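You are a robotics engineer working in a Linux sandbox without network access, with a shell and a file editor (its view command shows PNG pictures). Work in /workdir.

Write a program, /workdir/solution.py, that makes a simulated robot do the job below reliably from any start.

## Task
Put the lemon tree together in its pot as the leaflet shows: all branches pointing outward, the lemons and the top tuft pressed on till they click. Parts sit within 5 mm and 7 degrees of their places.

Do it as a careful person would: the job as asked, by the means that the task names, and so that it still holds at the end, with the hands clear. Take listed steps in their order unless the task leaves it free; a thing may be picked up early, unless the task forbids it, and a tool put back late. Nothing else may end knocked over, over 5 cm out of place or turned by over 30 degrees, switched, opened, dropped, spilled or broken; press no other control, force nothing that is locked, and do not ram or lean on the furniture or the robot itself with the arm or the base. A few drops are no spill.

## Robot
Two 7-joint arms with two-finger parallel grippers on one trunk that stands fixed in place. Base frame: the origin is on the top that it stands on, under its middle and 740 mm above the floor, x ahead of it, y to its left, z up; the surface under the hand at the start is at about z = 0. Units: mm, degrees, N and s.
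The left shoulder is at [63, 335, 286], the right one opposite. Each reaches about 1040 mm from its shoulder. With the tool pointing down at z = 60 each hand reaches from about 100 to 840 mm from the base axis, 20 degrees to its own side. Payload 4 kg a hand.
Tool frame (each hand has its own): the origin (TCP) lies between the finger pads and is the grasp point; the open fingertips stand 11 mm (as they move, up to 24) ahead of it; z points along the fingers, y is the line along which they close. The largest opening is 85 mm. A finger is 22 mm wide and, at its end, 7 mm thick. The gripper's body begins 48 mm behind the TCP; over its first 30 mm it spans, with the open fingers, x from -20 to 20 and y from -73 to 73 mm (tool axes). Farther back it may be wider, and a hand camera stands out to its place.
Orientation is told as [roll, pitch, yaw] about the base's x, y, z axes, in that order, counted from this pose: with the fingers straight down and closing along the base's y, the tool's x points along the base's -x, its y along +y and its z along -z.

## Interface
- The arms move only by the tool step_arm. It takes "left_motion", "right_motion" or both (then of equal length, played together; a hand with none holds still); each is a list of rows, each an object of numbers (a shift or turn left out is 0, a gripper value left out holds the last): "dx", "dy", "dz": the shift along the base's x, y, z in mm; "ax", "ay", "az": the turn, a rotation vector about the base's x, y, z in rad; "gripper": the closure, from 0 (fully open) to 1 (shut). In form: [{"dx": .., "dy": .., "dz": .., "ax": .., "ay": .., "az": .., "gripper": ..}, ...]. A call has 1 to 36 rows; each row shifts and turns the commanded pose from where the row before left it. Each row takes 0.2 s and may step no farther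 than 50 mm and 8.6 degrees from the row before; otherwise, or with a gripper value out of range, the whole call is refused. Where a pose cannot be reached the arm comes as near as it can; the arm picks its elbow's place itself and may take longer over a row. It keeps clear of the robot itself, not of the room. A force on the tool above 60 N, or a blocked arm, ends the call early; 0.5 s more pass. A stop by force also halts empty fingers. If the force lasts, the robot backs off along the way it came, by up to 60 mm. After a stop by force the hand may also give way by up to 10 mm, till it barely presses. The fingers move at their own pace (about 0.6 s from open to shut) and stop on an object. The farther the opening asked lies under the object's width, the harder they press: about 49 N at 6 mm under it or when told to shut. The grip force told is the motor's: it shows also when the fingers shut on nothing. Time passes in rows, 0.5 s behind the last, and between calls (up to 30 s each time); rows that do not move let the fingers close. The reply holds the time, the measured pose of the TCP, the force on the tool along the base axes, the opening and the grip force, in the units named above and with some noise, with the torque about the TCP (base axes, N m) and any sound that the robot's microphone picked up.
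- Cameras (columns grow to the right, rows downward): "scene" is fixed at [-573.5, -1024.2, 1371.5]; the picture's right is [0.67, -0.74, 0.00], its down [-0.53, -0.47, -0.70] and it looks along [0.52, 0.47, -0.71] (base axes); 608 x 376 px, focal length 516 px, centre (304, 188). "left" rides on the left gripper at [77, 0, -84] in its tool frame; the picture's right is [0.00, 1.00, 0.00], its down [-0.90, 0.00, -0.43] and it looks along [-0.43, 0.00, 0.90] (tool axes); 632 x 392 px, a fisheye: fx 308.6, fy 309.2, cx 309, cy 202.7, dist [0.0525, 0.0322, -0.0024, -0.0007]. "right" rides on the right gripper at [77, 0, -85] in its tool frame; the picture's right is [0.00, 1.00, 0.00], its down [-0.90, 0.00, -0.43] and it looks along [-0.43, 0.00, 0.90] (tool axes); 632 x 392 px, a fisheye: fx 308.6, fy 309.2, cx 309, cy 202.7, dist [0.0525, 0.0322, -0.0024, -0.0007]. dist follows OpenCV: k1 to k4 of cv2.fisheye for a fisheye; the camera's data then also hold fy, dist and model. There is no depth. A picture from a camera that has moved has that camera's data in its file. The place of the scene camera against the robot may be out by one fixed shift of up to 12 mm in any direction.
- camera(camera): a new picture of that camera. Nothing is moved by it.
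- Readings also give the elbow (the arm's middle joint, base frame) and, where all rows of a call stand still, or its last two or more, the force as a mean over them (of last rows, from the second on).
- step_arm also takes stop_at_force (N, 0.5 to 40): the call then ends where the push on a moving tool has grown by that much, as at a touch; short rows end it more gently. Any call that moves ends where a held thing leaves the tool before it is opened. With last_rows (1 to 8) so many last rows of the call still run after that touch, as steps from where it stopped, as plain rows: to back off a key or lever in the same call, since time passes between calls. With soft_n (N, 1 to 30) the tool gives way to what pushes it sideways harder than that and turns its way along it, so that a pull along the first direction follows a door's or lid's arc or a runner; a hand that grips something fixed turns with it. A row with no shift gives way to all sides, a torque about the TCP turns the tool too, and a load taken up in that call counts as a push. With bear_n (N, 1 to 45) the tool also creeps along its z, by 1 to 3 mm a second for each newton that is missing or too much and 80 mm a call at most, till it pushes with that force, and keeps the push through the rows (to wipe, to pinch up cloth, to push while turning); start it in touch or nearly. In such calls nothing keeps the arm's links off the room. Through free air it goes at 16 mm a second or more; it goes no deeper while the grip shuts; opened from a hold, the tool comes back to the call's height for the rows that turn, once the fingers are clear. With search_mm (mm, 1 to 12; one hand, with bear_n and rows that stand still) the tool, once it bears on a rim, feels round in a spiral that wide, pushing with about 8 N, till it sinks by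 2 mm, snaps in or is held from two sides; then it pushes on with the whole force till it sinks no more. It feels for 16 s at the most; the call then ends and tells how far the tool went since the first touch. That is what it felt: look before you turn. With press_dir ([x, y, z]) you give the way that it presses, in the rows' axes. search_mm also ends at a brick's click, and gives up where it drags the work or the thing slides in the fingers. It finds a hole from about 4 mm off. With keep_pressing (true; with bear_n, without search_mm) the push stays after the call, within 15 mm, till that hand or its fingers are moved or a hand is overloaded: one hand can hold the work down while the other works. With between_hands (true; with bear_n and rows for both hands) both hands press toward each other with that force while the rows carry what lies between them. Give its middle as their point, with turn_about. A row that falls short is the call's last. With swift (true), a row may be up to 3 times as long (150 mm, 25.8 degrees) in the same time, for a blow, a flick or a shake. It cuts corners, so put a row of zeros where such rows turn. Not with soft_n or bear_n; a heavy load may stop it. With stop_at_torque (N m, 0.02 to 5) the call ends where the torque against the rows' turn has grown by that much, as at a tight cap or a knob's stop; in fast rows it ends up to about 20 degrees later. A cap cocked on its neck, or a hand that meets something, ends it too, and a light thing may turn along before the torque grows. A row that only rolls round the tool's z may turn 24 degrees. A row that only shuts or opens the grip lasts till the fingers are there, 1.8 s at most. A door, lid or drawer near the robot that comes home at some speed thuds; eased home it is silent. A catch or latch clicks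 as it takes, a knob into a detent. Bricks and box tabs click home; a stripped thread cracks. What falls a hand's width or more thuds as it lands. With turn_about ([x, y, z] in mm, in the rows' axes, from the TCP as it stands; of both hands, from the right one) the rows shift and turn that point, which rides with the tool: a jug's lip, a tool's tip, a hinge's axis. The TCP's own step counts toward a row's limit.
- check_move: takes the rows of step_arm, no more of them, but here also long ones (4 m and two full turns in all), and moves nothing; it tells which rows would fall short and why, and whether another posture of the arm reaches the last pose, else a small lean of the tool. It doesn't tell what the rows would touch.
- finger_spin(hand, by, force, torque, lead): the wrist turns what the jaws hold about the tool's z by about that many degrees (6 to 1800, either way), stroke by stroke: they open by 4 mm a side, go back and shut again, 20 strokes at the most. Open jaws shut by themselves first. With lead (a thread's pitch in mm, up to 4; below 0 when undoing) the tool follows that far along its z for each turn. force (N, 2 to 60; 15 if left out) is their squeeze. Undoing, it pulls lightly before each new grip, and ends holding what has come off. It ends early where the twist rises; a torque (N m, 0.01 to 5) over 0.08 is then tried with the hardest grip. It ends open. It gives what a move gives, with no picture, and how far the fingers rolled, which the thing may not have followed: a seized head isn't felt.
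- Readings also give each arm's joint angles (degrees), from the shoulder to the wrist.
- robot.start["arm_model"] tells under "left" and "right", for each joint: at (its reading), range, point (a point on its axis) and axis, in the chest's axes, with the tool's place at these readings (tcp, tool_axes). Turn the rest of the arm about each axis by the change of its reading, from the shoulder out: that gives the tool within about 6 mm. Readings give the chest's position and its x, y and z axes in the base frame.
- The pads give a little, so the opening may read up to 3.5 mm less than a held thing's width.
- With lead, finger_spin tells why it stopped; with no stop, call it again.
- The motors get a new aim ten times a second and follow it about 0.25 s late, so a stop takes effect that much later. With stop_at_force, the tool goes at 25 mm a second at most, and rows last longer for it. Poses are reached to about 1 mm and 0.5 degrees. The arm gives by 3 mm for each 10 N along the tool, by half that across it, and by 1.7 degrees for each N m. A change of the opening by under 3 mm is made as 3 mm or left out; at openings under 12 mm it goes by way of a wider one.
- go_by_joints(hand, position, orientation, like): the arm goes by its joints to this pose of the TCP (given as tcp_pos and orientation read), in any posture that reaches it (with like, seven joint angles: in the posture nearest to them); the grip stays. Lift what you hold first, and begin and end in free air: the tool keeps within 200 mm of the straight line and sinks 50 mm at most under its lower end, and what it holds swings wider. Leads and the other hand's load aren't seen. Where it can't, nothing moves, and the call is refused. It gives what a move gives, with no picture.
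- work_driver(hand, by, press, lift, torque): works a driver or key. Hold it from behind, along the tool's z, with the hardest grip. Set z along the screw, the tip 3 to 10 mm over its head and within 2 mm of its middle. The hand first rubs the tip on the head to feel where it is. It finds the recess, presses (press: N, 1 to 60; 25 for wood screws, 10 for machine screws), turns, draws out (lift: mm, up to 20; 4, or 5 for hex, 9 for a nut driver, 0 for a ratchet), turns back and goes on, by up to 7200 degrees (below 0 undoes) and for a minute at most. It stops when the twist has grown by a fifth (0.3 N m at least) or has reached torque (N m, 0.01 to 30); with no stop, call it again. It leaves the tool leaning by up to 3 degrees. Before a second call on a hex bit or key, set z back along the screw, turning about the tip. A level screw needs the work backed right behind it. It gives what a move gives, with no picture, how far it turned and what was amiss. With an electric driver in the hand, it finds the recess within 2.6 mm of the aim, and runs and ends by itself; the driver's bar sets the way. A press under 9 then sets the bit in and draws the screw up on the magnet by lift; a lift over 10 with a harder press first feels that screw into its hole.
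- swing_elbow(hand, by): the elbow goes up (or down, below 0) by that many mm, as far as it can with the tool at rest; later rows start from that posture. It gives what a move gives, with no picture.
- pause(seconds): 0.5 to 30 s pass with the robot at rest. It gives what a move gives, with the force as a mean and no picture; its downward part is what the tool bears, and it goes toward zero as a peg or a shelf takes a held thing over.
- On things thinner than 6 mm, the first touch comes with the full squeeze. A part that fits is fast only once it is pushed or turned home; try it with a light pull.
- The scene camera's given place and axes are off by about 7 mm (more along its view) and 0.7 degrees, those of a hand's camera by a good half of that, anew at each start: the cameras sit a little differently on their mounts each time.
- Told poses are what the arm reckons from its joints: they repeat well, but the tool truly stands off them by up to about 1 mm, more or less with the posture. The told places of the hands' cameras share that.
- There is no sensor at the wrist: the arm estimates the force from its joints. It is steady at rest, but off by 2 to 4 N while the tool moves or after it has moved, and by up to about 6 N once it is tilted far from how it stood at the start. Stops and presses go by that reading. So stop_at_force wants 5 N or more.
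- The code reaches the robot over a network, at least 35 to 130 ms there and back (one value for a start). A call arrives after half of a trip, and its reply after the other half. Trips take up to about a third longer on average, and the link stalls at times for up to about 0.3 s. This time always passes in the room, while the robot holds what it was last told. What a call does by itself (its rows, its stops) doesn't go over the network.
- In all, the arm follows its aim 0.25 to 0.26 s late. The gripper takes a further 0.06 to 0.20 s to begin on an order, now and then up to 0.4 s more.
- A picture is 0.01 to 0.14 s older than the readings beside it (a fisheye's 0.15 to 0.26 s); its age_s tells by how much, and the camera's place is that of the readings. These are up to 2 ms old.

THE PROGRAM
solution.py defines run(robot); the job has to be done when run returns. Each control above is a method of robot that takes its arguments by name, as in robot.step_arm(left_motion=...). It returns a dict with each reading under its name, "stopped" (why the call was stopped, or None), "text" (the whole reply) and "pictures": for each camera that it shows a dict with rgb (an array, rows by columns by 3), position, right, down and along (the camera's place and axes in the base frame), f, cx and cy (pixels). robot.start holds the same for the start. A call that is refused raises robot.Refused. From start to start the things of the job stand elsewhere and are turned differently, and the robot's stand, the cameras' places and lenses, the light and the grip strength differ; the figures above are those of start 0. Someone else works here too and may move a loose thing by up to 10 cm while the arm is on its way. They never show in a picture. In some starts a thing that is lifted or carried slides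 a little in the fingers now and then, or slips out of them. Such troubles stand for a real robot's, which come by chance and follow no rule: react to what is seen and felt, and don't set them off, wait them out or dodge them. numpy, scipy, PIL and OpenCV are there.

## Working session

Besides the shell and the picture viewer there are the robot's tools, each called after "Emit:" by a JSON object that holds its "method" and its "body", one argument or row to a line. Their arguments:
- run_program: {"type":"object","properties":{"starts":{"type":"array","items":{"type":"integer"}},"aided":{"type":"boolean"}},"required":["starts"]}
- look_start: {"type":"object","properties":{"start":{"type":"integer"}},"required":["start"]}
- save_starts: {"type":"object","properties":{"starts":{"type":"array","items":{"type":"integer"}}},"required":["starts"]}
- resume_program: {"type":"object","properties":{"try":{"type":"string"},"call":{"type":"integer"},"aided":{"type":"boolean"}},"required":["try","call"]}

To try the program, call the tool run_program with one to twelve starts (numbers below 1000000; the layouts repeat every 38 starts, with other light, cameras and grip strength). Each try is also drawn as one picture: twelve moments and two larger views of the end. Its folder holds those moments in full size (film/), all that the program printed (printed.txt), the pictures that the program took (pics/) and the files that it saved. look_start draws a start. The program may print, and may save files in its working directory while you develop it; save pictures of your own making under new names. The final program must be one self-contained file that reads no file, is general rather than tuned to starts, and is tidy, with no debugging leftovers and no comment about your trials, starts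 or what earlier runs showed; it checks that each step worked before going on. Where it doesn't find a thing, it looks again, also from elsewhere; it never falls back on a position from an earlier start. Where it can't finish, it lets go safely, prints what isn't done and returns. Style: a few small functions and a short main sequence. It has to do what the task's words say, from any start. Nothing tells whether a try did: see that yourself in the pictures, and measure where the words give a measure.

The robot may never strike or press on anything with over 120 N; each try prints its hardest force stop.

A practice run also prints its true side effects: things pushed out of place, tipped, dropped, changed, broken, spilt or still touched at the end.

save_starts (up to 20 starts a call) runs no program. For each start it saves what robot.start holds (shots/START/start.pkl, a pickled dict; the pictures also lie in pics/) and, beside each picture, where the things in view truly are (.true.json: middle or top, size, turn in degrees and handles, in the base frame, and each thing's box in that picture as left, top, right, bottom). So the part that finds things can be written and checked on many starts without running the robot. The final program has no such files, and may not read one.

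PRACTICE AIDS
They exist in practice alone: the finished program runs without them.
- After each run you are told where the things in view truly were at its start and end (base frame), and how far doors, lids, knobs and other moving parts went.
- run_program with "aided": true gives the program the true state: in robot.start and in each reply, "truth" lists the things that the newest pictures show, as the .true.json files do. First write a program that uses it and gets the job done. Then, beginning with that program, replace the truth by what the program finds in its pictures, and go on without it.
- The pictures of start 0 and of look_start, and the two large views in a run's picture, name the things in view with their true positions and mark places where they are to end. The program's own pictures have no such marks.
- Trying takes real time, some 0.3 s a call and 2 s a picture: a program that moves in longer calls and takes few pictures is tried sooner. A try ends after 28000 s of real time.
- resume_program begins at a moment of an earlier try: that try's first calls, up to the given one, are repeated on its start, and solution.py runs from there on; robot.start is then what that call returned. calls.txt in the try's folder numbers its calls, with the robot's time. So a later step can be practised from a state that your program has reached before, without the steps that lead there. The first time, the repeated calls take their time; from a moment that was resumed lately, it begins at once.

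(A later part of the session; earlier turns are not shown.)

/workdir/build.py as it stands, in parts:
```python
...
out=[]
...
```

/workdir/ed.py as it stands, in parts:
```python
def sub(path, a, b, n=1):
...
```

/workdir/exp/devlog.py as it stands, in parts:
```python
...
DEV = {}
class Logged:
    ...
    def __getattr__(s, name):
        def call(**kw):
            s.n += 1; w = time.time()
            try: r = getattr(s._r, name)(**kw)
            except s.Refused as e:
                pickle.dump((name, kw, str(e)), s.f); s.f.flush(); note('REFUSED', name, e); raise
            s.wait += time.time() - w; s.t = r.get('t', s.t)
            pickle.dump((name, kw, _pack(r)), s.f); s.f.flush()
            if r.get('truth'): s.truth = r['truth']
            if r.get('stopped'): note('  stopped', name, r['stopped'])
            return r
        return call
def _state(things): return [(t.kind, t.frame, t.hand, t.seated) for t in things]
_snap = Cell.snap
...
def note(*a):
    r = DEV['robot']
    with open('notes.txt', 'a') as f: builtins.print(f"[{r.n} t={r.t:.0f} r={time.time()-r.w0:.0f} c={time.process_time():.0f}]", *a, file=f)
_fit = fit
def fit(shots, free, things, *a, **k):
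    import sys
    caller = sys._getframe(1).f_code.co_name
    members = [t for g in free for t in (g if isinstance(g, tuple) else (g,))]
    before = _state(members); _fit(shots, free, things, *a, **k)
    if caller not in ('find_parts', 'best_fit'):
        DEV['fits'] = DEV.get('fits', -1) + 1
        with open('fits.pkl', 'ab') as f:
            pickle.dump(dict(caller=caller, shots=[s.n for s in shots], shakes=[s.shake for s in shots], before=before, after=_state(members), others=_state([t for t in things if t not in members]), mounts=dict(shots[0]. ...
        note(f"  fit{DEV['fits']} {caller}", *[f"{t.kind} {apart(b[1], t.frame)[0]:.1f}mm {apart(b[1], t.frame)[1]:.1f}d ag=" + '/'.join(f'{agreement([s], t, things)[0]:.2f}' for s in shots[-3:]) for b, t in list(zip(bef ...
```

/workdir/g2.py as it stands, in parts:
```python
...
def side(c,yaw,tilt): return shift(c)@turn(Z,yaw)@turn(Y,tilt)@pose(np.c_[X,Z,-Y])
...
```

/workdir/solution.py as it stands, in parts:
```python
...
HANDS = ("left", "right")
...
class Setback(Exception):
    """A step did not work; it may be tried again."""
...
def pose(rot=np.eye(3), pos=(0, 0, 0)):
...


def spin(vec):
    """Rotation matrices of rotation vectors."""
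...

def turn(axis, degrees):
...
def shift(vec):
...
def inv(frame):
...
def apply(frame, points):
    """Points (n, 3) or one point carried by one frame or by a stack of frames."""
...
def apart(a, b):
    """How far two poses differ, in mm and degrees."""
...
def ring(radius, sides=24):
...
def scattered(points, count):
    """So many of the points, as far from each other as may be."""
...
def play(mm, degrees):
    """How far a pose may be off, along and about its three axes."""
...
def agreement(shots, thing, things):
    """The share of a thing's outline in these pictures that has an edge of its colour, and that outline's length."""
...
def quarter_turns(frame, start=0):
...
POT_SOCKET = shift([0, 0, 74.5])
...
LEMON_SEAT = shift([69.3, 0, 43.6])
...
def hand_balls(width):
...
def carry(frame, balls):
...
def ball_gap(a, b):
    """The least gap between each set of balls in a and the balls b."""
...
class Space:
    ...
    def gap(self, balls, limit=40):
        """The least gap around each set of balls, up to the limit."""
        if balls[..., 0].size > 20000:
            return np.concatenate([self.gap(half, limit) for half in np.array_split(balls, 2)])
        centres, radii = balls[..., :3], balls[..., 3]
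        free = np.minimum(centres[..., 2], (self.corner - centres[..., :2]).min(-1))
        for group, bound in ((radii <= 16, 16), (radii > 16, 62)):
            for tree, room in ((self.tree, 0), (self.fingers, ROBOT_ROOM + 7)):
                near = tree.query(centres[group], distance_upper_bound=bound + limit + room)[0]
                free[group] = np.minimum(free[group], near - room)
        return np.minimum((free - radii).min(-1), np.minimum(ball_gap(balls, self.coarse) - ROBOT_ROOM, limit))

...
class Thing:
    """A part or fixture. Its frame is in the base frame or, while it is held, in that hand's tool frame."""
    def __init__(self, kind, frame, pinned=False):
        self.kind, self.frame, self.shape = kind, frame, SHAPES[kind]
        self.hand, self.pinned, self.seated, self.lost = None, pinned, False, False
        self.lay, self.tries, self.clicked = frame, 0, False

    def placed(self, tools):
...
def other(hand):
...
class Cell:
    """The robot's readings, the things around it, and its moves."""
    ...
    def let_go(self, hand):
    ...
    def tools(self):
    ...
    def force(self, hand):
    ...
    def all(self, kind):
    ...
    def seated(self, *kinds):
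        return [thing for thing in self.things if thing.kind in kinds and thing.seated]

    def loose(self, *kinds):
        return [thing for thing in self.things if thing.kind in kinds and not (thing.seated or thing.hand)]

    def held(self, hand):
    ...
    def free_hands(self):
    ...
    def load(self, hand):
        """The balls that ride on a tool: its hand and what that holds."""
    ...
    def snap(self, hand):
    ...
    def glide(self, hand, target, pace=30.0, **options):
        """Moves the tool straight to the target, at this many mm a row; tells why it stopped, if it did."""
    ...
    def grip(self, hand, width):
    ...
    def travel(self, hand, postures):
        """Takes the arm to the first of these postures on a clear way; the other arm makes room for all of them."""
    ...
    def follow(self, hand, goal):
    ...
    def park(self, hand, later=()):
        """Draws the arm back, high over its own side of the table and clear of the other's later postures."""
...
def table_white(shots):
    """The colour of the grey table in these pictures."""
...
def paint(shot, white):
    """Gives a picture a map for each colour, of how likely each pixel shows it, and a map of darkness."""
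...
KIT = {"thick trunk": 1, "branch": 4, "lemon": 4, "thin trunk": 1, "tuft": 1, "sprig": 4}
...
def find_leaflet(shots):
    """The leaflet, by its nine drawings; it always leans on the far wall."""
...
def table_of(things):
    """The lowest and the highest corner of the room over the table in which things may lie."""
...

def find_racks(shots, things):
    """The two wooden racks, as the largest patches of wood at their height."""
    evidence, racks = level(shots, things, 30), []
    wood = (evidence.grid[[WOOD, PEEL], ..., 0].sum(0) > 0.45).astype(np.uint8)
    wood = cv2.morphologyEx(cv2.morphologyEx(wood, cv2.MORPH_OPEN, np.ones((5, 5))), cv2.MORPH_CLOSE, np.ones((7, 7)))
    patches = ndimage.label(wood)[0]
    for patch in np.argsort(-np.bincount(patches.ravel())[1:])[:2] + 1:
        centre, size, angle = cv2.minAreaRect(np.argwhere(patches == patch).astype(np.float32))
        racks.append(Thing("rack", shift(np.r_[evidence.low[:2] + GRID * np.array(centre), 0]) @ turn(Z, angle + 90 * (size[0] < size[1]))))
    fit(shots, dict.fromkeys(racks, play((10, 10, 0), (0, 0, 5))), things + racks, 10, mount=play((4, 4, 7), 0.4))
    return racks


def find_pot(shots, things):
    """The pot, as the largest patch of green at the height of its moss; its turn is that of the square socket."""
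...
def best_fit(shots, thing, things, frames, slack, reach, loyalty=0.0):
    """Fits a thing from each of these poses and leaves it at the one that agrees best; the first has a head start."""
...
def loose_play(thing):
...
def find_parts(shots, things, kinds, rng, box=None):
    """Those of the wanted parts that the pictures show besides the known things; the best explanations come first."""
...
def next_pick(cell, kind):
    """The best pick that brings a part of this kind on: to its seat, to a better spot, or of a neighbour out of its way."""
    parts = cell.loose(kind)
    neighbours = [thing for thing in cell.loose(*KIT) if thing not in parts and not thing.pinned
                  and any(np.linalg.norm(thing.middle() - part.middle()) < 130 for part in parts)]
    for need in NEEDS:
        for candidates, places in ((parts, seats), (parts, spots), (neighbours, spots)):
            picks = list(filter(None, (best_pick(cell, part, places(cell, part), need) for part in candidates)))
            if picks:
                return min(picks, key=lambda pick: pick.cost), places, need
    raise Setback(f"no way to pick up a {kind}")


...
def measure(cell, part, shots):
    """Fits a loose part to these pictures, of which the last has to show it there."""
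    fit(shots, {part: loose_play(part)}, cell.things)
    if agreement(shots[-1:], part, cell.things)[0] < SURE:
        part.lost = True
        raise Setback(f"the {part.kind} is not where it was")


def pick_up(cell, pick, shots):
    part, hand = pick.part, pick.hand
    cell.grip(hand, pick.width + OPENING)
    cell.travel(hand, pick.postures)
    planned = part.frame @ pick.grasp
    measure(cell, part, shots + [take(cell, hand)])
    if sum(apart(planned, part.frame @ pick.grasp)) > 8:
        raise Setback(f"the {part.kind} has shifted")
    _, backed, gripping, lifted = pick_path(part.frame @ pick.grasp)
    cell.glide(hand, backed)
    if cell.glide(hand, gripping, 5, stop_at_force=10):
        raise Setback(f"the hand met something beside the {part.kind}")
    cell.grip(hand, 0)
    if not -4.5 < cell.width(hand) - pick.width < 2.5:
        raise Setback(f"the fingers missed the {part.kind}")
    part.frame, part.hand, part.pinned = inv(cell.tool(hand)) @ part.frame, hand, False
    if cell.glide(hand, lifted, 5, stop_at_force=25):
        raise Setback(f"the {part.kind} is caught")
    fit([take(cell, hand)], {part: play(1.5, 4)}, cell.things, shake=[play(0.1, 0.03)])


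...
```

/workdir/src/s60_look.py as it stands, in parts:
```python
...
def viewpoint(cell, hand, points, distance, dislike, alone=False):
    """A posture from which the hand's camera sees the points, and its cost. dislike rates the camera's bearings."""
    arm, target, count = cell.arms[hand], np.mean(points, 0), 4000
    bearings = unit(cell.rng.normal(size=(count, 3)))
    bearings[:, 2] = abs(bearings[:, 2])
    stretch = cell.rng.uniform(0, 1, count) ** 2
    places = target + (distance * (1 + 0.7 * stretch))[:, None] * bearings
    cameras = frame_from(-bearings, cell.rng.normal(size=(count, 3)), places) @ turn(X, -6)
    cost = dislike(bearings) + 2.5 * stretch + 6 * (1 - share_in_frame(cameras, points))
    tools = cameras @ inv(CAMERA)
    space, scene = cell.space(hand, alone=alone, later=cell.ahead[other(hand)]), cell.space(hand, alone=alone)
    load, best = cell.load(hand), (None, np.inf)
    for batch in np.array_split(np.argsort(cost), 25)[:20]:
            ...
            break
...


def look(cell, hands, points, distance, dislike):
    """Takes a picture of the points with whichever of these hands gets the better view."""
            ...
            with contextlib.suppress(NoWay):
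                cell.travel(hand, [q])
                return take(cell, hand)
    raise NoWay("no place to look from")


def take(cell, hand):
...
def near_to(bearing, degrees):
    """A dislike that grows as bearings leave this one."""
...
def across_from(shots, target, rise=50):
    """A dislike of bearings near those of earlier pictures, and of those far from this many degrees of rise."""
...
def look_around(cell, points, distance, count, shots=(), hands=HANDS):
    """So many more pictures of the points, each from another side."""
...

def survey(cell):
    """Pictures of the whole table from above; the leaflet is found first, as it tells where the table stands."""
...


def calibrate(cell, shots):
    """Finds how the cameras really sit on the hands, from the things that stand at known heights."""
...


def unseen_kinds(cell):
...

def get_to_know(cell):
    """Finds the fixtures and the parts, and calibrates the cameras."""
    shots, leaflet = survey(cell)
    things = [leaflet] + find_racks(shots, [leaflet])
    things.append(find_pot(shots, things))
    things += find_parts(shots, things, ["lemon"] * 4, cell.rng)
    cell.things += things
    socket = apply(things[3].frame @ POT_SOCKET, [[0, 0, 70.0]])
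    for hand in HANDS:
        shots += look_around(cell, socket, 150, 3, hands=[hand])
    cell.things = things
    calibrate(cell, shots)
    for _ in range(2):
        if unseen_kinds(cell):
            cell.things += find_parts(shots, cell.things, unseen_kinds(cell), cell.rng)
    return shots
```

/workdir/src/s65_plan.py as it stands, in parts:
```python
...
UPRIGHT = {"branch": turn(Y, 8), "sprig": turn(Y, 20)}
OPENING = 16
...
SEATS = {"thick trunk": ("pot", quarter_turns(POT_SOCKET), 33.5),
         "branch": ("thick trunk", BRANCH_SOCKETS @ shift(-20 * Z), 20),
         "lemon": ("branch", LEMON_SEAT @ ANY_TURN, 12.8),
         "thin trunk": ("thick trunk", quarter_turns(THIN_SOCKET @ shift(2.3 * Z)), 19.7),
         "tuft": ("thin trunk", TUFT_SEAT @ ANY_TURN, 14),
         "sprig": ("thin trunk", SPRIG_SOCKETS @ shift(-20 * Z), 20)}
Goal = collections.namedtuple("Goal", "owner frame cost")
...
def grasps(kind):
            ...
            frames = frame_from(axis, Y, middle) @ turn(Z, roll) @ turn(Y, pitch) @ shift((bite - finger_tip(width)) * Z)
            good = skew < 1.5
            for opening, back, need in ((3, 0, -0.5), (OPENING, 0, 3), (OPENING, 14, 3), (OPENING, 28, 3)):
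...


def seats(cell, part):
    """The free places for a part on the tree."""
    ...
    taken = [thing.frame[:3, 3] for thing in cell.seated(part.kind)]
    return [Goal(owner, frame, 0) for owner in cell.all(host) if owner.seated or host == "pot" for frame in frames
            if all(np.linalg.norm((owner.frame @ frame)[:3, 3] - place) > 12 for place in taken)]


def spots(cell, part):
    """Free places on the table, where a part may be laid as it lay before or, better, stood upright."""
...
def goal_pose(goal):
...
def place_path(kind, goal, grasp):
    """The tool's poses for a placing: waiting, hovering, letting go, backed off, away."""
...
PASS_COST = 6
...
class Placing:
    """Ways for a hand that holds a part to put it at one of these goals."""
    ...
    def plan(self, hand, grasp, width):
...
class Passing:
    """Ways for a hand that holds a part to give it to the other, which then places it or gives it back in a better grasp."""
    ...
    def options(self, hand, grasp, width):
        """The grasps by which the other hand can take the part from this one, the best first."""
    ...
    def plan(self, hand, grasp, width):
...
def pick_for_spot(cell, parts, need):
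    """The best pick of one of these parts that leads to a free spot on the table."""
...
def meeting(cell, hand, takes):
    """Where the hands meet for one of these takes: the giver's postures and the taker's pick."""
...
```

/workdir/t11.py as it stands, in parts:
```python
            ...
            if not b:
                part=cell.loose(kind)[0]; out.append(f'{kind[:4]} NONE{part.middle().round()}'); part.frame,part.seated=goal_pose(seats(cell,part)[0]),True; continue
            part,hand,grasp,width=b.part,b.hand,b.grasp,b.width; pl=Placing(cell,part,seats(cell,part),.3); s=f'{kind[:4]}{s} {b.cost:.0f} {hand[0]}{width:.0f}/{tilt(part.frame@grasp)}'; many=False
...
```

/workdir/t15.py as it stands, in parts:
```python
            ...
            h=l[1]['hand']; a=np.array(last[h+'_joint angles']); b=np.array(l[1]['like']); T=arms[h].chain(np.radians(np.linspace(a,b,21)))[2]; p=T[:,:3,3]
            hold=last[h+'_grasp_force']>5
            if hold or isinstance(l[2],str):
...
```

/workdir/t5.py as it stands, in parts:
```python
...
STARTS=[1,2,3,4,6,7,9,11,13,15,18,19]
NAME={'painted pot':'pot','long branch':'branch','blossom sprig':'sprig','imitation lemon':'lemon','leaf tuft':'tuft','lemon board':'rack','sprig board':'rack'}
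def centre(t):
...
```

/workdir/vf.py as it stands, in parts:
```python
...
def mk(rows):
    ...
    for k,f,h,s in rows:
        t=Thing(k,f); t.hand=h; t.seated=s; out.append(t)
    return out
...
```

```bash
cd /workdir && cat > src/s70_act.py <<'E'
from s65_plan import *


# ---------------------------------------------------------------- picking up, passing on, putting down

SURE = 0.66


def marks(thing):
    return apply(thing.frame, scattered(thing.shape.points, 8))


def both_views(cell):
    return [take(cell, hand) for hand in HANDS]


def measure(cell, part, shots):
    """Fits a loose part to these pictures, of which the last has to show it there."""
    fit(shots, {part: loose_play(part)}, cell.things)
    if agreement(shots[-1:], part, cell.things)[0] < SURE:
        part.lost = True
        raise Setback(f"the {part.kind} is not where it was")


def inspect(cell, part):
    """Measures a loose part from two sides; a trunk's turn shows only at its sockets."""
    trunk = "trunk" in part.kind
    shots = [look(cell, HANDS, marks(part), 175, near_to(part.frame[:3, 2] + Z, 20))] if trunk else []
    shots = look_around(cell, marks(part), 175, 2 - len(shots), shots)
    measure(cell, part, shots)
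    if trunk:
        best_fit(shots, part, cell.things, part.frame @ turn(Z, np.arange(-45, 45, 15)), play(1, 6), 3)
    return shots


def find_in_hand(cell, part, shots, slid=True):
    """Fits a held part, which may have rolled flat between the pads or slid along them; tells how well it agrees."""
    changes = [np.eye(4)]
    if part.kind in UPRIGHT:
        axes = np.r_[part.frame[:3, :3].T, -part.frame[:3, :3].T]
        changes.append(pose(spin(np.cross(axes[np.argmax(axes[:, 1])], Y))))
    if slid:
        changes += [*turn(Y, np.array([-20, -10, 10, 20])), *shift(6 * np.array([X, -X, Z, -Z]))]
    best_fit(shots, part, cell.things, shift(10 * Z) @ changes @ shift(-10 * Z) @ part.frame, play(1.5, 4), 6, 0.04)
    return agreement(shots, part, cell.things)[0]


def withdraw(cell, hand, width, rise=15):
    """Opens the hand a little and draws it back from what it had between its fingers."""
    cell.grip(hand, width + OPENING)
    tool = cell.tool(hand)
    cell.glide(hand, tool @ shift(-30 * Z), 5, stop_at_force=10)
    cell.glide(hand, shift(rise * Z) @ tool @ shift(-55 * Z), 10)


def close_on(cell, pick):
    """Brings the open hand from where it waits on to the part and shuts it."""
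    part, hand = pick.part, pick.hand
    gripping = part.placed(cell.tools()) @ pick.grasp
    cell.glide(hand, gripping @ shift(-30 * Z))
    cell.glide(hand, gripping, 5, stop_at_force=10)
    there = apart(cell.tool(hand), gripping)[0] < 3
    if there:
        cell.grip(hand, 0)
    if not (there and -4.5 < cell.width(hand) - pick.width < 2.5):
        withdraw(cell, hand, pick.width, 0 if part.hand else 15)
        raise Setback(f"the fingers did not get round the {part.kind}")
    part.frame, part.hand = inv(cell.tool(hand)) @ part.placed(cell.tools()), hand


def pick_up(cell, pick, shots):
    part, hand = pick.part, pick.hand
    planned = part.frame @ pick.grasp
    cell.tried.append((hand, planned))
    cell.grip(hand, pick.width + OPENING)
    cell.travel(hand, pick.postures)
    measure(cell, part, shots + [take(cell, hand)])
    if sum(apart(planned, part.frame @ pick.grasp)) > 8:
        raise Setback(f"the {part.kind} has shifted")
    part.lay, part.tries = part.frame, 0
    close_on(cell, pick)
    gripping = cell.tool(hand)
    if cell.glide(hand, shift(55 * Z) @ gripping, 5, stop_at_force=25):
        cell.glide(hand, gripping, 5, stop_at_force=8)
        cell.let_go(hand)
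        withdraw(cell, hand, pick.width)
        raise Setback(f"the {part.kind} did not come up")
    part.pinned = False
    find_in_hand(cell, part, [take(cell, hand)], slid=False)


def pass_on(cell, hand, takes):
    """Gives the held part to the other hand."""
    postures, pick = meeting(cell, hand, takes)
    part, width, planned = pick.part, cell.width(hand), pick.part.frame
    cell.travel(hand, postures)
    cell.grip(pick.hand, pick.width + OPENING)
    cell.follow(pick.hand, pick.postures[0])
    if find_in_hand(cell, part, both_views(cell)) < 0.5:
        raise Setback(f"the {part.kind} does not show between the fingers")
    room = ball_gap(carry(part.frame @ pick.grasp, hand_balls(pick.width + OPENING)), hand_balls(width))
    if room < 1.5 or sum(apart(planned, part.frame)) > 20:
        raise Setback(f"the {part.kind} has slid in the fingers")
    close_on(cell, pick)
    withdraw(cell, hand, width, 0)
    find_in_hand(cell, part, both_views(cell), slid=False)


def ease_off(cell, hand, rest):
    """Takes off what the hand still pushes down with."""
    cell.glide(hand, shift(np.clip((cell.force(hand) - rest)[2] / 2.2, 0, 6) * Z) @ cell.tool(hand))


def put_down(cell, hand):
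    """Lays the held part on a free spot of the table."""
    part, width = cell.held(hand), cell.width(hand)
    place = Placing(cell, part, spots(cell, part), 0.3).plan(hand, inv(part.frame), width)
    if not place:
        raise Setback(f"no place to put the {part.kind} down")
    lying = goal_pose(place.goal) @ inv(part.frame)
    cell.tried.append((hand, lying))
    cell.travel(hand, place.postures)
    rest = cell.force(hand)
    cell.glide(hand, shift(-6 * Z) @ lying, 4, stop_at_force=8)
    ease_off(cell, hand, rest)
    cell.let_go(hand)
    withdraw(cell, hand, width)
E
cat > src/s75_mount.py <<'E'
from s70_act import *


# ---------------------------------------------------------------- putting a part in its seat

# One step of a press, in the owner's frame; a branch gives way outward and down as it is pressed.
PRESS_STEPS = {"lemon": LEMON_SEAT @ shift((0.7, 0, -3)) @ turn(Y, 0.7) @ inv(LEMON_SEAT), "tuft": shift(-2.5 * Z)}


def off_seat(cell, part, goal):
    """Where the part is, seen from its seat."""
    return inv(goal_pose(goal)) @ part.placed(cell.tools())


def relate(cell, shots, part, owner, reach=4):
    """Fits a part and its owner to the same pictures; tells how well the part agrees with them."""
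    shake = [play(0.1, 0.03) if shot.hand == part.hand else play(1, 0.15) for shot in shots]
    fit(shots, {part: play(1.5, 3), owner: play(1.5, (0.3, 0.3, 2) if owner.kind == "pot" else 2)}, cell.things, reach, shake)
    return agreement(shots, part, cell.things)[0]


def follow_tree(cell, shots):
    """Fits the tree as a whole, for it leans a little this way or that as it grows."""
    if cell.seated(*KIT):
        fit(shots, {tuple(cell.seated(*KIT)): play(2, 1.5)}, cell.things, 8)


def watch(cell, hand, points, shots):
    """These pictures and, if the other hand can get there, one of the points from a new side."""
    with contextlib.suppress(NoWay):
        return shots + [look(cell, [other(hand)], points, 165, across_from(shots, points.mean(0), 30))]
    return shots


def aim(cell, hand, goal):
    """Brings the held part from where it waits to right over its seat, by what both hands see."""
    part = cell.held(hand)
    rim = goal_pose(goal) @ shift((SEATS[part.kind][2] if part.kind in UPRIGHT else 0) * Z)
    points = apply(rim, np.r_[ring(9, 3) + 4 * Z, ring(9, 3) + 16 * Z])
    shots = watch(cell, hand, np.r_[points, part.placed(cell.tools())[None, :3, 3]], [take(cell, hand)])
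    follow_tree(cell, shots)
    find_in_hand(cell, part, shots)
    relate(cell, shots, part, goal.owner, 6)
    share, length = agreement(shots, goal.owner, cell.things)
    if share < 0.4 and length > 60:
        cell.all("pot")[0].lost = True
        raise Setback("the pot is not where it was")
    if cell.glide(hand, place_path(part.kind, goal, inv(part.frame))[1], 5, stop_at_force=8):
        raise Setback(f"the {part.kind} met something on its way")
    shots = watch(cell, hand, points, both_views(cell))
    for _ in range(3):
        if relate(cell, shots, part, goal.owner) < 0.5 and find_in_hand(cell, part, shots) < 0.5:
            raise Setback(f"the {part.kind} does not show between the fingers")
        hover = place_path(part.kind, goal, inv(part.frame))[1]
        if sum(apart(hover @ part.frame, part.placed(cell.tools()))) < 2.5:
            break
        cell.glide(hand, hover, 4)
        shots += both_views(cell)


def lower(cell, hand, goal):
    """Lowers the held part till it bears, feeling for the way in if it stays short, and sees that it is in."""
    part, seat = cell.held(hand), goal_pose(goal)
    depth = SEATS[part.kind][2]
    for height, pace in ((depth + 3, 4), (depth + 3, 4), (-3, 3)):
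        cell.glide(hand, seat @ shift(height * Z) @ inv(part.frame), pace, stop_at_force=8)
    if off_seat(cell, part, goal)[2, 3] > 2.5:
        cell.rows(hand, [{}] * 3, bear_n=14, search_mm=3, press_dir=(-seat[:3, 2]).tolist())
    sure = relate(cell, both_views(cell), part, goal.owner, 6)
    *aside, short = off_seat(cell, part, goal)[:3, 3]
    if not part.clicked and (sure < 0.3 or np.hypot(*aside) > 3.5 or short > depth / 2):
        raise Setback(f"the {part.kind} did not go in")


def press(cell, hand, goal, rest):
    """Pushes the held part on step by step till it clicks, and goes back by the same steps."""
    part, count = cell.held(hand), 0
    step = goal.owner.frame @ PRESS_STEPS[part.kind] @ inv(goal.owner.frame)
    while not part.clicked and (cell.force(hand) - rest)[2] < 46 and off_seat(cell, part, goal)[2, 3] > -20 and count < 20:
        cell.glide(hand, step @ cell.tool(hand), 2)
        count += 1
    cell.glide(hand, np.linalg.matrix_power(inv(step), count) @ cell.tool(hand), 5)


def press_home(cell, hand, goal, rest):
    """Presses a lemon or the tuft on; if it does not click, it is let settle and gripped anew."""
    part, width = cell.held(hand), cell.width(hand)
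    for _ in range(3):
        press(cell, hand, goal, rest)
        if part.clicked:
            break
        cell.grip(hand, width + 8)
        cell.grip(hand, 0)


def sits(cell, part, shots):
    """Whether these pictures show a part in its seat."""
    follow_tree(cell, shots)
    sure = relate(cell, shots, part, part.seat.owner, 6)
    off = off_seat(cell, part, part.seat)
    return sure > 0.5 and np.linalg.norm(off[:3, 3]) < 4 and off[2, 2] > np.cos(np.radians(7))


def confirm(cell, part, shots):
    """Sees that a part sits in its seat, with more pictures if these leave a doubt; if not, it is lost."""
    if sits(cell, part, shots):
        return
    part.frame = goal_pose(part.seat)
    if not (part.clicked or sits(cell, part, look_around(cell, marks(part), 190, 2))):
        part.seat, part.lost = None, True
        raise Setback(f"the {part.kind} is not in its seat")


def mount(cell, hand, place):
    """Carries the held part to its seat, puts it in and lets go."""
    part, width, goal = cell.held(hand), cell.width(hand), place.goal
    cell.tried.append((hand, goal_pose(goal) @ inv(part.frame)))
    cell.travel(hand, place.postures)
    waiting, cell.ahead[hand] = cell.tool(hand), list(place.postures[1:])
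    try:
        aim(cell, hand, goal)
        rest = cell.force(hand)
        lower(cell, hand, goal)
        if part.kind in PRESS_STEPS:
            press_home(cell, hand, goal, rest)
        ease_off(cell, hand, rest)
    except Setback:
        rise = np.clip(waiting[2, 3] - 12 - cell.tool(hand)[2, 3], 0, 45)
        cell.glide(hand, shift(rise * goal_pose(goal)[:3, 2]) @ cell.tool(hand), 4)
        cell.glide(hand, waiting, 8)
        raise
    finally:
        cell.ahead[hand] = []
    cell.let_go(hand)
    part.frame, part.seat = goal_pose(goal), goal
    withdraw(cell, hand, width)
    confirm(cell, part, both_views(cell))
E
cat > src/s80_search.py <<'E'
from s75_mount import *


# ---------------------------------------------------------------- finding what is lost

def gone(cell, shots, thing):
    """Whether a thing is lost, or these pictures should show it and do not."""
    share, length = agreement(shots, thing, cell.things)
    return thing.lost or (share < 0.35 and length > 200)


def find_tree(cell, shots):
    """Finds the pot anew and moves the tree along with it."""
    pot = cell.all("pot")[0]
    tree = [pot, *cell.seated(*KIT)]
    others = [thing for thing in cell.things if thing not in tree]
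    found = find_pot(shots, others)
    if agreement(shots, found, others)[0] > 0.4:
        turns = quarter_turns(np.eye(4))
        move = min(found.frame @ turns, key=lambda frame: apart(frame, pot.frame)[1]) @ inv(pot.frame)
        for thing in tree:
            thing.frame = move @ thing.frame
    pot.lost = False
    follow_tree(cell, shots)


def take_stock(cell, shots, box=None):
    """Brings what is known of the pot and the loose parts in line with these pictures."""
    if gone(cell, shots, cell.all("pot")[0]):
        find_tree(cell, shots)
    for part in [part for part in cell.loose(*KIT) if gone(cell, shots, part)]:
        cell.things.remove(part)
    if unseen_kinds(cell):
        cell.things += find_parts(shots, cell.things, unseen_kinds(cell), cell.rng, box)


def search_near(cell, thing):
    """Looks all round the place where a thing was lost."""
    low, high = table_of(cell.things)
    middle = np.clip(thing.middle(), low + 80, high - 80) * (1, 1, 0)
    if thing.kind in KIT:
        cell.things.remove(thing)
    shots = look_around(cell, middle + ring(100, 6) + 30 * Z, 290, 4, hands=cell.free_hands())
    by_tree = np.linalg.norm(middle - cell.all("pot")[0].frame[:3, 3]) < 200
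    take_stock(cell, shots, (middle - (170, 170, 0), middle + (170, 170, 300 if by_tree else 135)))


def search_table(cell):
    """Looks all over the table again, from other sides than before."""
    shots = overview(cell, cell.all("leaflet")[0], 0.35)
    if any(gone(cell, shots, rack) for rack in cell.all("rack")):
        cell.things = [thing for thing in cell.things if thing.kind != "rack"]
        cell.things += find_racks(shots, cell.things)
    take_stock(cell, shots)
E
cat > src/s90_main.py <<'E'
from s80_search import *


# ---------------------------------------------------------------- the job

PATIENCE = 16


def shut_in(cell):
    """The loose parts that the hands could no longer get at once the branches and the lemons are on."""
    known, pot = cell.things, cell.all("pot")[0]
    near = [part for part in cell.loose(*KIT) if not part.pinned and np.linalg.norm(part.middle() - pot.middle()) < 270]
    cell.things = list(known)
    for kind in ["branch"] * 4 + ["lemon"] * 4:
        part = Thing(kind, None)
        part.seat = seats(cell, part)[0]
        part.frame = goal_pose(part.seat)
        cell.things.append(part)
    stuck = [part for part in near if not pick_for_spot(cell, [part], 2.5)]
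    cell.things = known
    return stuck


def fetch(cell, kind):
    """Picks up a part of this kind or, where that has to come first, one that is to be moved aside."""
    parts = cell.loose(kind)
    neighbours = [thing for thing in cell.loose(*KIT) if thing.kind != kind and not thing.pinned
                  and any(np.linalg.norm(thing.middle() - part.middle()) < 130 for part in parts)]
    stuck = shut_in(cell) if kind == "branch" and not cell.seated(kind) else []
    for planner, candidates in ((pick_for_spot, stuck), (pick_for_seat, parts), (pick_for_spot, parts), (pick_for_spot, neighbours)):
        for need in (2.5, 0.3) if candidates else ():
            pick = planner(cell, candidates, need)
            if pick:
                shots = inspect(cell, pick.part)
                pick = planner(cell, [pick.part], need) or planner(cell, [pick.part], 0.3)
            if pick:
                return pick_up(cell, pick, shots)
    raise Setback(f"no way to pick up a {kind}")


def carry_on(cell, hand, kind):
    """Takes the held part a step further: into its seat, into the other hand or, failing that, back on the table."""
    part = cell.held(hand)
    grasp, width = inv(part.frame), cell.width(hand)
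    part.tries += 1
    if part.kind == kind and part.tries <= 6:
        placing = Placing(cell, part, seats(cell, part), 0.3)
        place = placing.plan(hand, grasp, width)
        takes = [] if place and place.cost < PASS_COST + 3 else Passing(placing).options(hand, grasp, width)
        if takes and not (place and place.cost < takes[0].cost):
            return pass_on(cell, hand, takes)
        if place:
            return mount(cell, hand, place)
    put_down(cell, hand)


def add_part(cell, kind):
    """Works, through any setbacks, till one more part of this kind is on the tree."""
    before, setbacks = len(cell.seated(kind)), 0
    for _ in range(PATIENCE):
        lost, holding = [thing for thing in cell.things if thing.lost], list(filter(cell.held, HANDS))
        try:
            if lost:
                search_near(cell, lost[0])
            elif holding:
                carry_on(cell, holding[0], kind)
            elif setbacks >= 3 or not cell.loose(kind):
                setbacks = 0
                search_table(cell)
            else:
                fetch(cell, kind)
        except Setback as setback:
            print(f"Trying again, as {setback}.")
            setbacks += 1
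        if len(cell.seated(kind)) > before:
            return
    raise Setback(f"a {kind} could not be put on")


def check_tree(cell):
    """Looks at the finished tree from three sides, and puts back a sprig that has come out."""
    points = np.array([part.middle() for part in cell.seated(*KIT)])
    shots = look_around(cell, points, 300, 3)
    follow_tree(cell, shots)
    for part in cell.seated(*KIT):
        fit(shots, {part: play(2, 2)}, cell.things, 4)
        if gone(cell, shots, part):
            part.seat, part.lost = None, True
    if all(part.kind == "sprig" for part in cell.things if part.lost):
        for _ in range(KIT["sprig"] - len(cell.seated("sprig"))):
            add_part(cell, "sprig")


def begin(cell):
    for _ in range(3):
        try:
            return get_to_know(cell)
        except Setback as setback:
            print(f"Looking again, as {setback}.")
    raise Setback("the pot and the racks were not found")


def finish(cell):
    """Lays down what a hand still holds, takes both hands clear and tells what is not done."""
    for hand in 3 * list(HANDS):
        with contextlib.suppress(Setback):
            if cell.held(hand):
                put_down(cell, hand)
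    for hand in HANDS:
        with contextlib.suppress(Setback):
            cell.park(hand)
    undone = [f"{count - len(cell.seated(kind))} {kind} not on" for kind, count in KIT.items() if len(cell.seated(kind)) < count]
    undone += [f"a {part.kind} did not click" for part in cell.seated(*PRESS_STEPS) if not part.clicked]
    print("Not done: " + ", ".join(undone) + "." if undone else "The tree is put together.")


def run(robot):
    cell = Cell(robot)
    try:
        begin(cell)
        for kind, count in KIT.items():
            for _ in range(count):
                add_part(cell, kind)
        check_tree(cell)
    except Setback as setback:
        print(f"Stopping, as {setback}.")
    finish(cell)
E
python3 - <<'E'
from ed import sub
sub('s40', """        self.hand, self.pinned, self.seated, self.lost = None, pinned, False, False
        self.lay, self.tries, self.clicked = frame, 0, False""", """        self.hand, self.seat, self.pinned, self.clicked, self.lost = None, None, pinned, False, False
        self.lay, self.tries = frame, 0""")
sub('s40', "thing.kind in kinds and thing.seated]", "thing.kind in kinds and thing.seat]")
sub('s40', "not (thing.seated or thing.hand)", "not (thing.seat or thing.hand)")
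sub('s65', "if owner.seated or host", "if owner.seat or host")
sub('s65', "good = skew < 1.5", "good = skew < (1.5 if kind in UPRIGHT else 0.5)")
sub('s35', "free = np.minimum(centres[..., 2], (self", "free = np.minimum(centres[..., 2] + 1.5, (self")
sub('s55', "def find_racks(shots, things):", "def find_racks(shots, things, mount=play(0, 0)):")
sub('s55', "things + racks, 10, mount=play((4, 4, 7), 0.4))", "things + racks, 10, mount=mount)")
sub('s60', "    load, best = cell.load(hand), (None, np.inf)", "    load, best = cell.load(hand) if cell.held(hand) else hand_balls(85), (None, np.inf)")
sub('s60', """                cell.travel(hand, [q])
                return take""", """                cell.travel(hand, [q])
                if not cell.held(hand) and cell.width(hand) < 80:
                    cell.grip(hand, 85)
                return take""")
t=open('src/s60_look.py').read()
a=t.index('def survey(cell):'); b=t.index('def calibrate(')
t=t[:a]+'''def overview(cell, leaflet, stray=0.0):
    """Pictures of the whole table from above, their bearings straying by so much."""
    shots = []
    for row, aside in enumerate((200, -40, -280, -520, -750)):
        y = leaflet.frame[1, 3] + aside
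        for x, lean in ((560, -0.3), (350, 0), (130, 0.3))[::-1 if row % 2 else 1]:
            bearing = (lean, -y / 2500, 1) + stray * cell.rng.normal(size=3) * (1, 1, 0)
            with contextlib.suppress(NoWay):
                shots.append(look(cell, [HANDS[int(y < 0)]], np.array([[x + 150 * lean, y * 0.93, 150.0]]), 250, near_to(bearing, 10)))
    return shots


def survey(cell):
    """The first pictures of the table; the leaflet is found first, as it tells where the table stands."""
    cell.whites = cell.whites or {hand: table_white([cell.snap(hand)]) for hand in HANDS}
    shots = [look(cell, ["left"], np.array([[650, y - 170, 170.0], [650, y + 170, 170]]), 340, near_to((-1, -lean, 1), 10))
             for y, lean in ((230, 0), (430, 0.3))]
    leaflet = find_leaflet(shots)
    cell.corner[1] = leaflet.frame[1, 3] + 620
    shots += overview(cell, leaflet)
    cell.whites = {hand: table_white([shot for shot in shots if shot.hand == hand]) for hand in HANDS}
    for shot in shots:
        paint(shot, cell.whites[shot.hand])
    return shots, leaflet


'''+t[b:]
a=t.index('def get_to_know(')
t=t[:a]+'''def get_to_know(cell):
    """Finds the fixtures and the parts, and calibrates the cameras. Till then the arms keep over all that may lie about."""
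    cell.things = [Thing("unseen", np.eye(4))]
    shots, leaflet = survey(cell)
    things = [leaflet] + find_racks(shots, [leaflet], play((4, 4, 7), 0.4))
    pot = find_pot(shots, things)
    things += [pot] + find_parts(shots, things + [pot], ["lemon"] * 4, cell.rng)
    cell.things += things
    for hand in HANDS:
        shots += look_around(cell, apply(pot.frame @ POT_SOCKET, [[0, 0, 70.0]]), 150, 3, hands=[hand])
    cell.things = things
    calibrate(cell, shots)
    if min(agreement(some, pot, things)[0] for some in (shots[-6:-3], shots[-3:])) < 0.5:
        raise Setback("the pot is not where it was")
    for _ in range(2):
        if unseen_kinds(cell):
            cell.things += find_parts(shots, cell.things, unseen_kinds(cell), cell.rng)
'''
open('src/s60_look.py','w').write(t)
sub('exp/devlog.py', "t.hand, t.seated)", "t.hand, bool(t.seat))")
sub('./vf.py', "t.seated=s", "t.seat=s or None")
for f in ('./t11.py','./t23.py'):
    s=open(f).read().replace('part.seated','part.seat'); open(f,'w').write(s)
E
cat > exp/dev.py <<'E'
# ---- development hooks around the real run()
print = note
def _truth_near(cell, part):
    name = {'branch': 'long branch', 'sprig': 'blossom sprig', 'lemon': 'imitation lemon', 'tuft': 'leaf tuft'}.get(part.kind, part.kind)
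    P = part.shape.points; T = part.placed(cell.tools()); c = apply(T, (P.min(0) + P.max(0)) / 2)
    L = [t for t in cell.robot.truth or [] if t['name'] == name]
    if not L: return ''
    t = min(L, key=lambda t: np.linalg.norm(t['centre'] - c))
    return f"truth d={(t['centre'] - c).round(1)} tilt {t['tilt']}/{np.degrees(np.arccos(np.clip(T[2, 2], -1, 1))):.0f}"
def _hook(name, before=None, after=None):
    f = globals()[name]
    def g(*a, **k):
        if before: before(*a, **k)
        r = f(*a, **k)
        if after: after(r, *a, **k)
        return r
    globals()[name] = g
def _save(cell, kind):
    T = cell.things; ix = {id(t): i for i, t in enumerate(T)}
    rows = [dict(t.__dict__, shape=None, seat=t.seat and (ix[id(t.seat.owner)], t.seat.frame)) for t in T]
    with open('states.pkl', 'ab') as f:
        pickle.dump(dict(n=cell.robot.n, t=cell.reading['t'], kind=kind, rows=rows, mounts=dict(cell.mounts), whites=cell.whites, corner=cell.corner, tried=cell.tried), f)
def _off(cell, hand, goal):
    part = cell.held(hand); o = off_seat(cell, part, goal)
    return f"off {o[:3, 3].round(1)} tilt {np.degrees(np.arccos(min(1, o[2, 2]))):.1f} F {cell.force(hand)} w {cell.width(hand)} {_truth_near(cell, part)}"
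_tilt = lambda T: round(np.degrees(np.arccos(np.clip(-T[2, 2], -1, 1))))
_hook('fetch', lambda cell, kind: (_save(cell, kind), note('== fetch', kind)))
_hook('carry_on', lambda cell, hand, kind: _save(cell, kind))
_hook('shut_in', None, lambda r, cell: r and note('shut in', [(p.kind, p.middle().round()) for p in r]))
_hook('inspect', None, lambda r, cell, part: note(' inspected', part.kind, part.middle().round(), _truth_near(cell, part)))
_hook('close_on', None, lambda r, cell, p: note(' held', p.hand, f'cost {p.cost:.1f} w {p.width}->{cell.width(p.hand)} tool tilt {_tilt(cell.tool(p.hand))} skew {np.degrees(np.arccos(min(1, abs(p.grasp[1, 1])))):.0f} grip', cell.reading[p.hand + '_grasp_force']))
_hook('pass_on', lambda cell, hand, takes: note('-- pass', hand, round(float(takes[0].cost), 1)))
_hook('put_down', lambda cell, hand: note('-- put down', hand))
_hook('mount', lambda cell, hand, p: note('-- mount', hand, f'cost {p.cost:.1f} tool tilt {_tilt(goal_pose(p.goal) @ inv(cell.held(hand).frame))}'))
_hook('aim', None, lambda r, cell, hand, goal: note(' aimed', _off(cell, hand, goal)))
_hook('lower', None, lambda r, cell, hand, goal: note(' lowered', _off(cell, hand, goal)))
_hook('press', lambda *a: DEV.update(peak=0, low=0), lambda r, cell, hand, goal, rest: note(' pressed', cell.held(hand).clicked, f"peak {DEV['peak'] - rest[2]:.0f}", _off(cell, hand, goal)))
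_hook('sits', None, lambda r, cell, part, shots: note(' sits', r, off_seat(cell, part, part.seat)[:3, 3].round(1), f"{np.degrees(np.arccos(min(1, off_seat(cell, part, part.seat)[2, 2]))):.1f}d", _truth_near(cell, part)))
_hook('search_near', lambda cell, t: note('-- search near', t.kind, t.middle().round()), lambda r, cell, t: note(' unseen', unseen_kinds(cell)))
_hook('search_table', lambda cell: note('-- search table'), lambda r, cell: note(' unseen', unseen_kinds(cell)))
_hook('get_to_know', None, lambda r, cell: note('known; unseen', unseen_kinds(cell)))
_hook('watch', None, lambda r, cell, hand, points, shots: len(r) == len(shots) and note('  NO OBSERVER'))
_hook('check_tree', lambda cell: (_save(cell, None), note('== check')))
_find_in_hand = find_in_hand
def find_in_hand(cell, part, shots, slid=True):
    before = part.frame; r = _find_in_hand(cell, part, shots, slid); DEV['fits'] = DEV.get('fits', -1) + 1
    with open('fits.pkl', 'ab') as f:
        pickle.dump(dict(caller='hand', shots=[s.n for s in shots], shakes=[s.shake for s in shots], before=[(part.kind, before, part.hand, False)], after=_state([part]), others=_state([t for t in cell.things if t is not part]), mounts=dict(cell.mounts)), f)
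    note(f"  fit{DEV['fits']} in hand {np.linalg.norm(part.middle() - apply(before, part.shape.points.mean(0))):.1f}mm {apart(before, part.frame)[1]:.1f}d ag={r:.2f}", '/'.join(f'{agreement([s], part, cell.things)[0]:.2f}' for s in shots[-3:]))
    return r
_rows = Cell.rows
def _rows2(cell, hand, rows, **o):
    r = _rows(cell, hand, rows, **o); DEV['peak'] = max(DEV.get('peak', 0), cell.force(hand)[2])
    if 'search_mm' in o: note('  SEARCH', [l for l in cell.reading['text'].split('\n') if not l.startswith(('left', 'right', 'chest', 't:'))])
    if 'thud' in str(cell.reading.get('heard')): note('  HEARD', cell.reading['heard'])
    return r
Cell.rows = _rows2
_run = run
def run(robot):
    robot = Logged(robot)
    try:
        if robot.start['t'] > 5: _resume(robot)
        else: _run(robot)
    except Exception:
        note(traceback.format_exc()); builtins.print('crashed')
    builtins.print(open('notes.txt').readlines()[-1][:200])
def _resume(robot):
    """goes on from the state that the earlier try saved at this moment"""
    import glob
    for p in sorted(glob.glob('/workdir/runs/*/states.pkl'), reverse=True):
        with open(p, 'rb') as f:
            while True:
                try: s = pickle.load(f)
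                except EOFError: s = None; break
                if abs(s['t'] - robot.start['t']) < 1e-3 and s['n']: break
        if s: break
    with open(p.replace('states', 'log'), 'rb') as f: first = pickle.load(f)[2]
    now = robot.start; robot.start = first; cell = Cell(robot); cell.reading = now
    pickle.dump(('first', {}, first), open('first.pkl', 'wb'))
    cell.things = [Thing(r['kind'], r['frame']) for r in s['rows']]
    for t, r in zip(cell.things, s['rows']):
        t.__dict__.update(r, shape=t.shape, seat=r['seat'] and Goal(cell.things[r['seat'][0]], r['seat'][1], 0))
    cell.mounts, cell.whites, cell.corner, cell.tried = s['mounts'], s['whites'], s['corner'], s['tried']
    todo = [kind for kind, count in KIT.items() for _ in range(count - len(cell.seated(kind)))]
    try:
        for kind in todo[:DEV.get('parts', 99)]: add_part(cell, kind)
        if len(todo) <= DEV.get('parts', 99): check_tree(cell)
    except Setback as e: note('Stopping', e)
    finish(cell)
E
python3 - <<'E'
from ed import sub
sub('exp/devlog.py', "if r.get('stopped'): note('  stopped', name, r['stopped'])", "if r.get('stopped') and 'as much as was asked' not in r['stopped']: note('  stopped', name, r['stopped'])")
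sub('exp/devlog.py', "for b, t in list(zip(before, members))[:2]])", "for b, t in list(zip(before, members))[:1 if caller == 'follow_tree' else 2]])")
E
python3 build.py exp/devlog.py exp/dev.py && python3 -c "import solution" && python3 -m pyflakes solution.py 2>/dev/null | head
```

```text
(no output)
```

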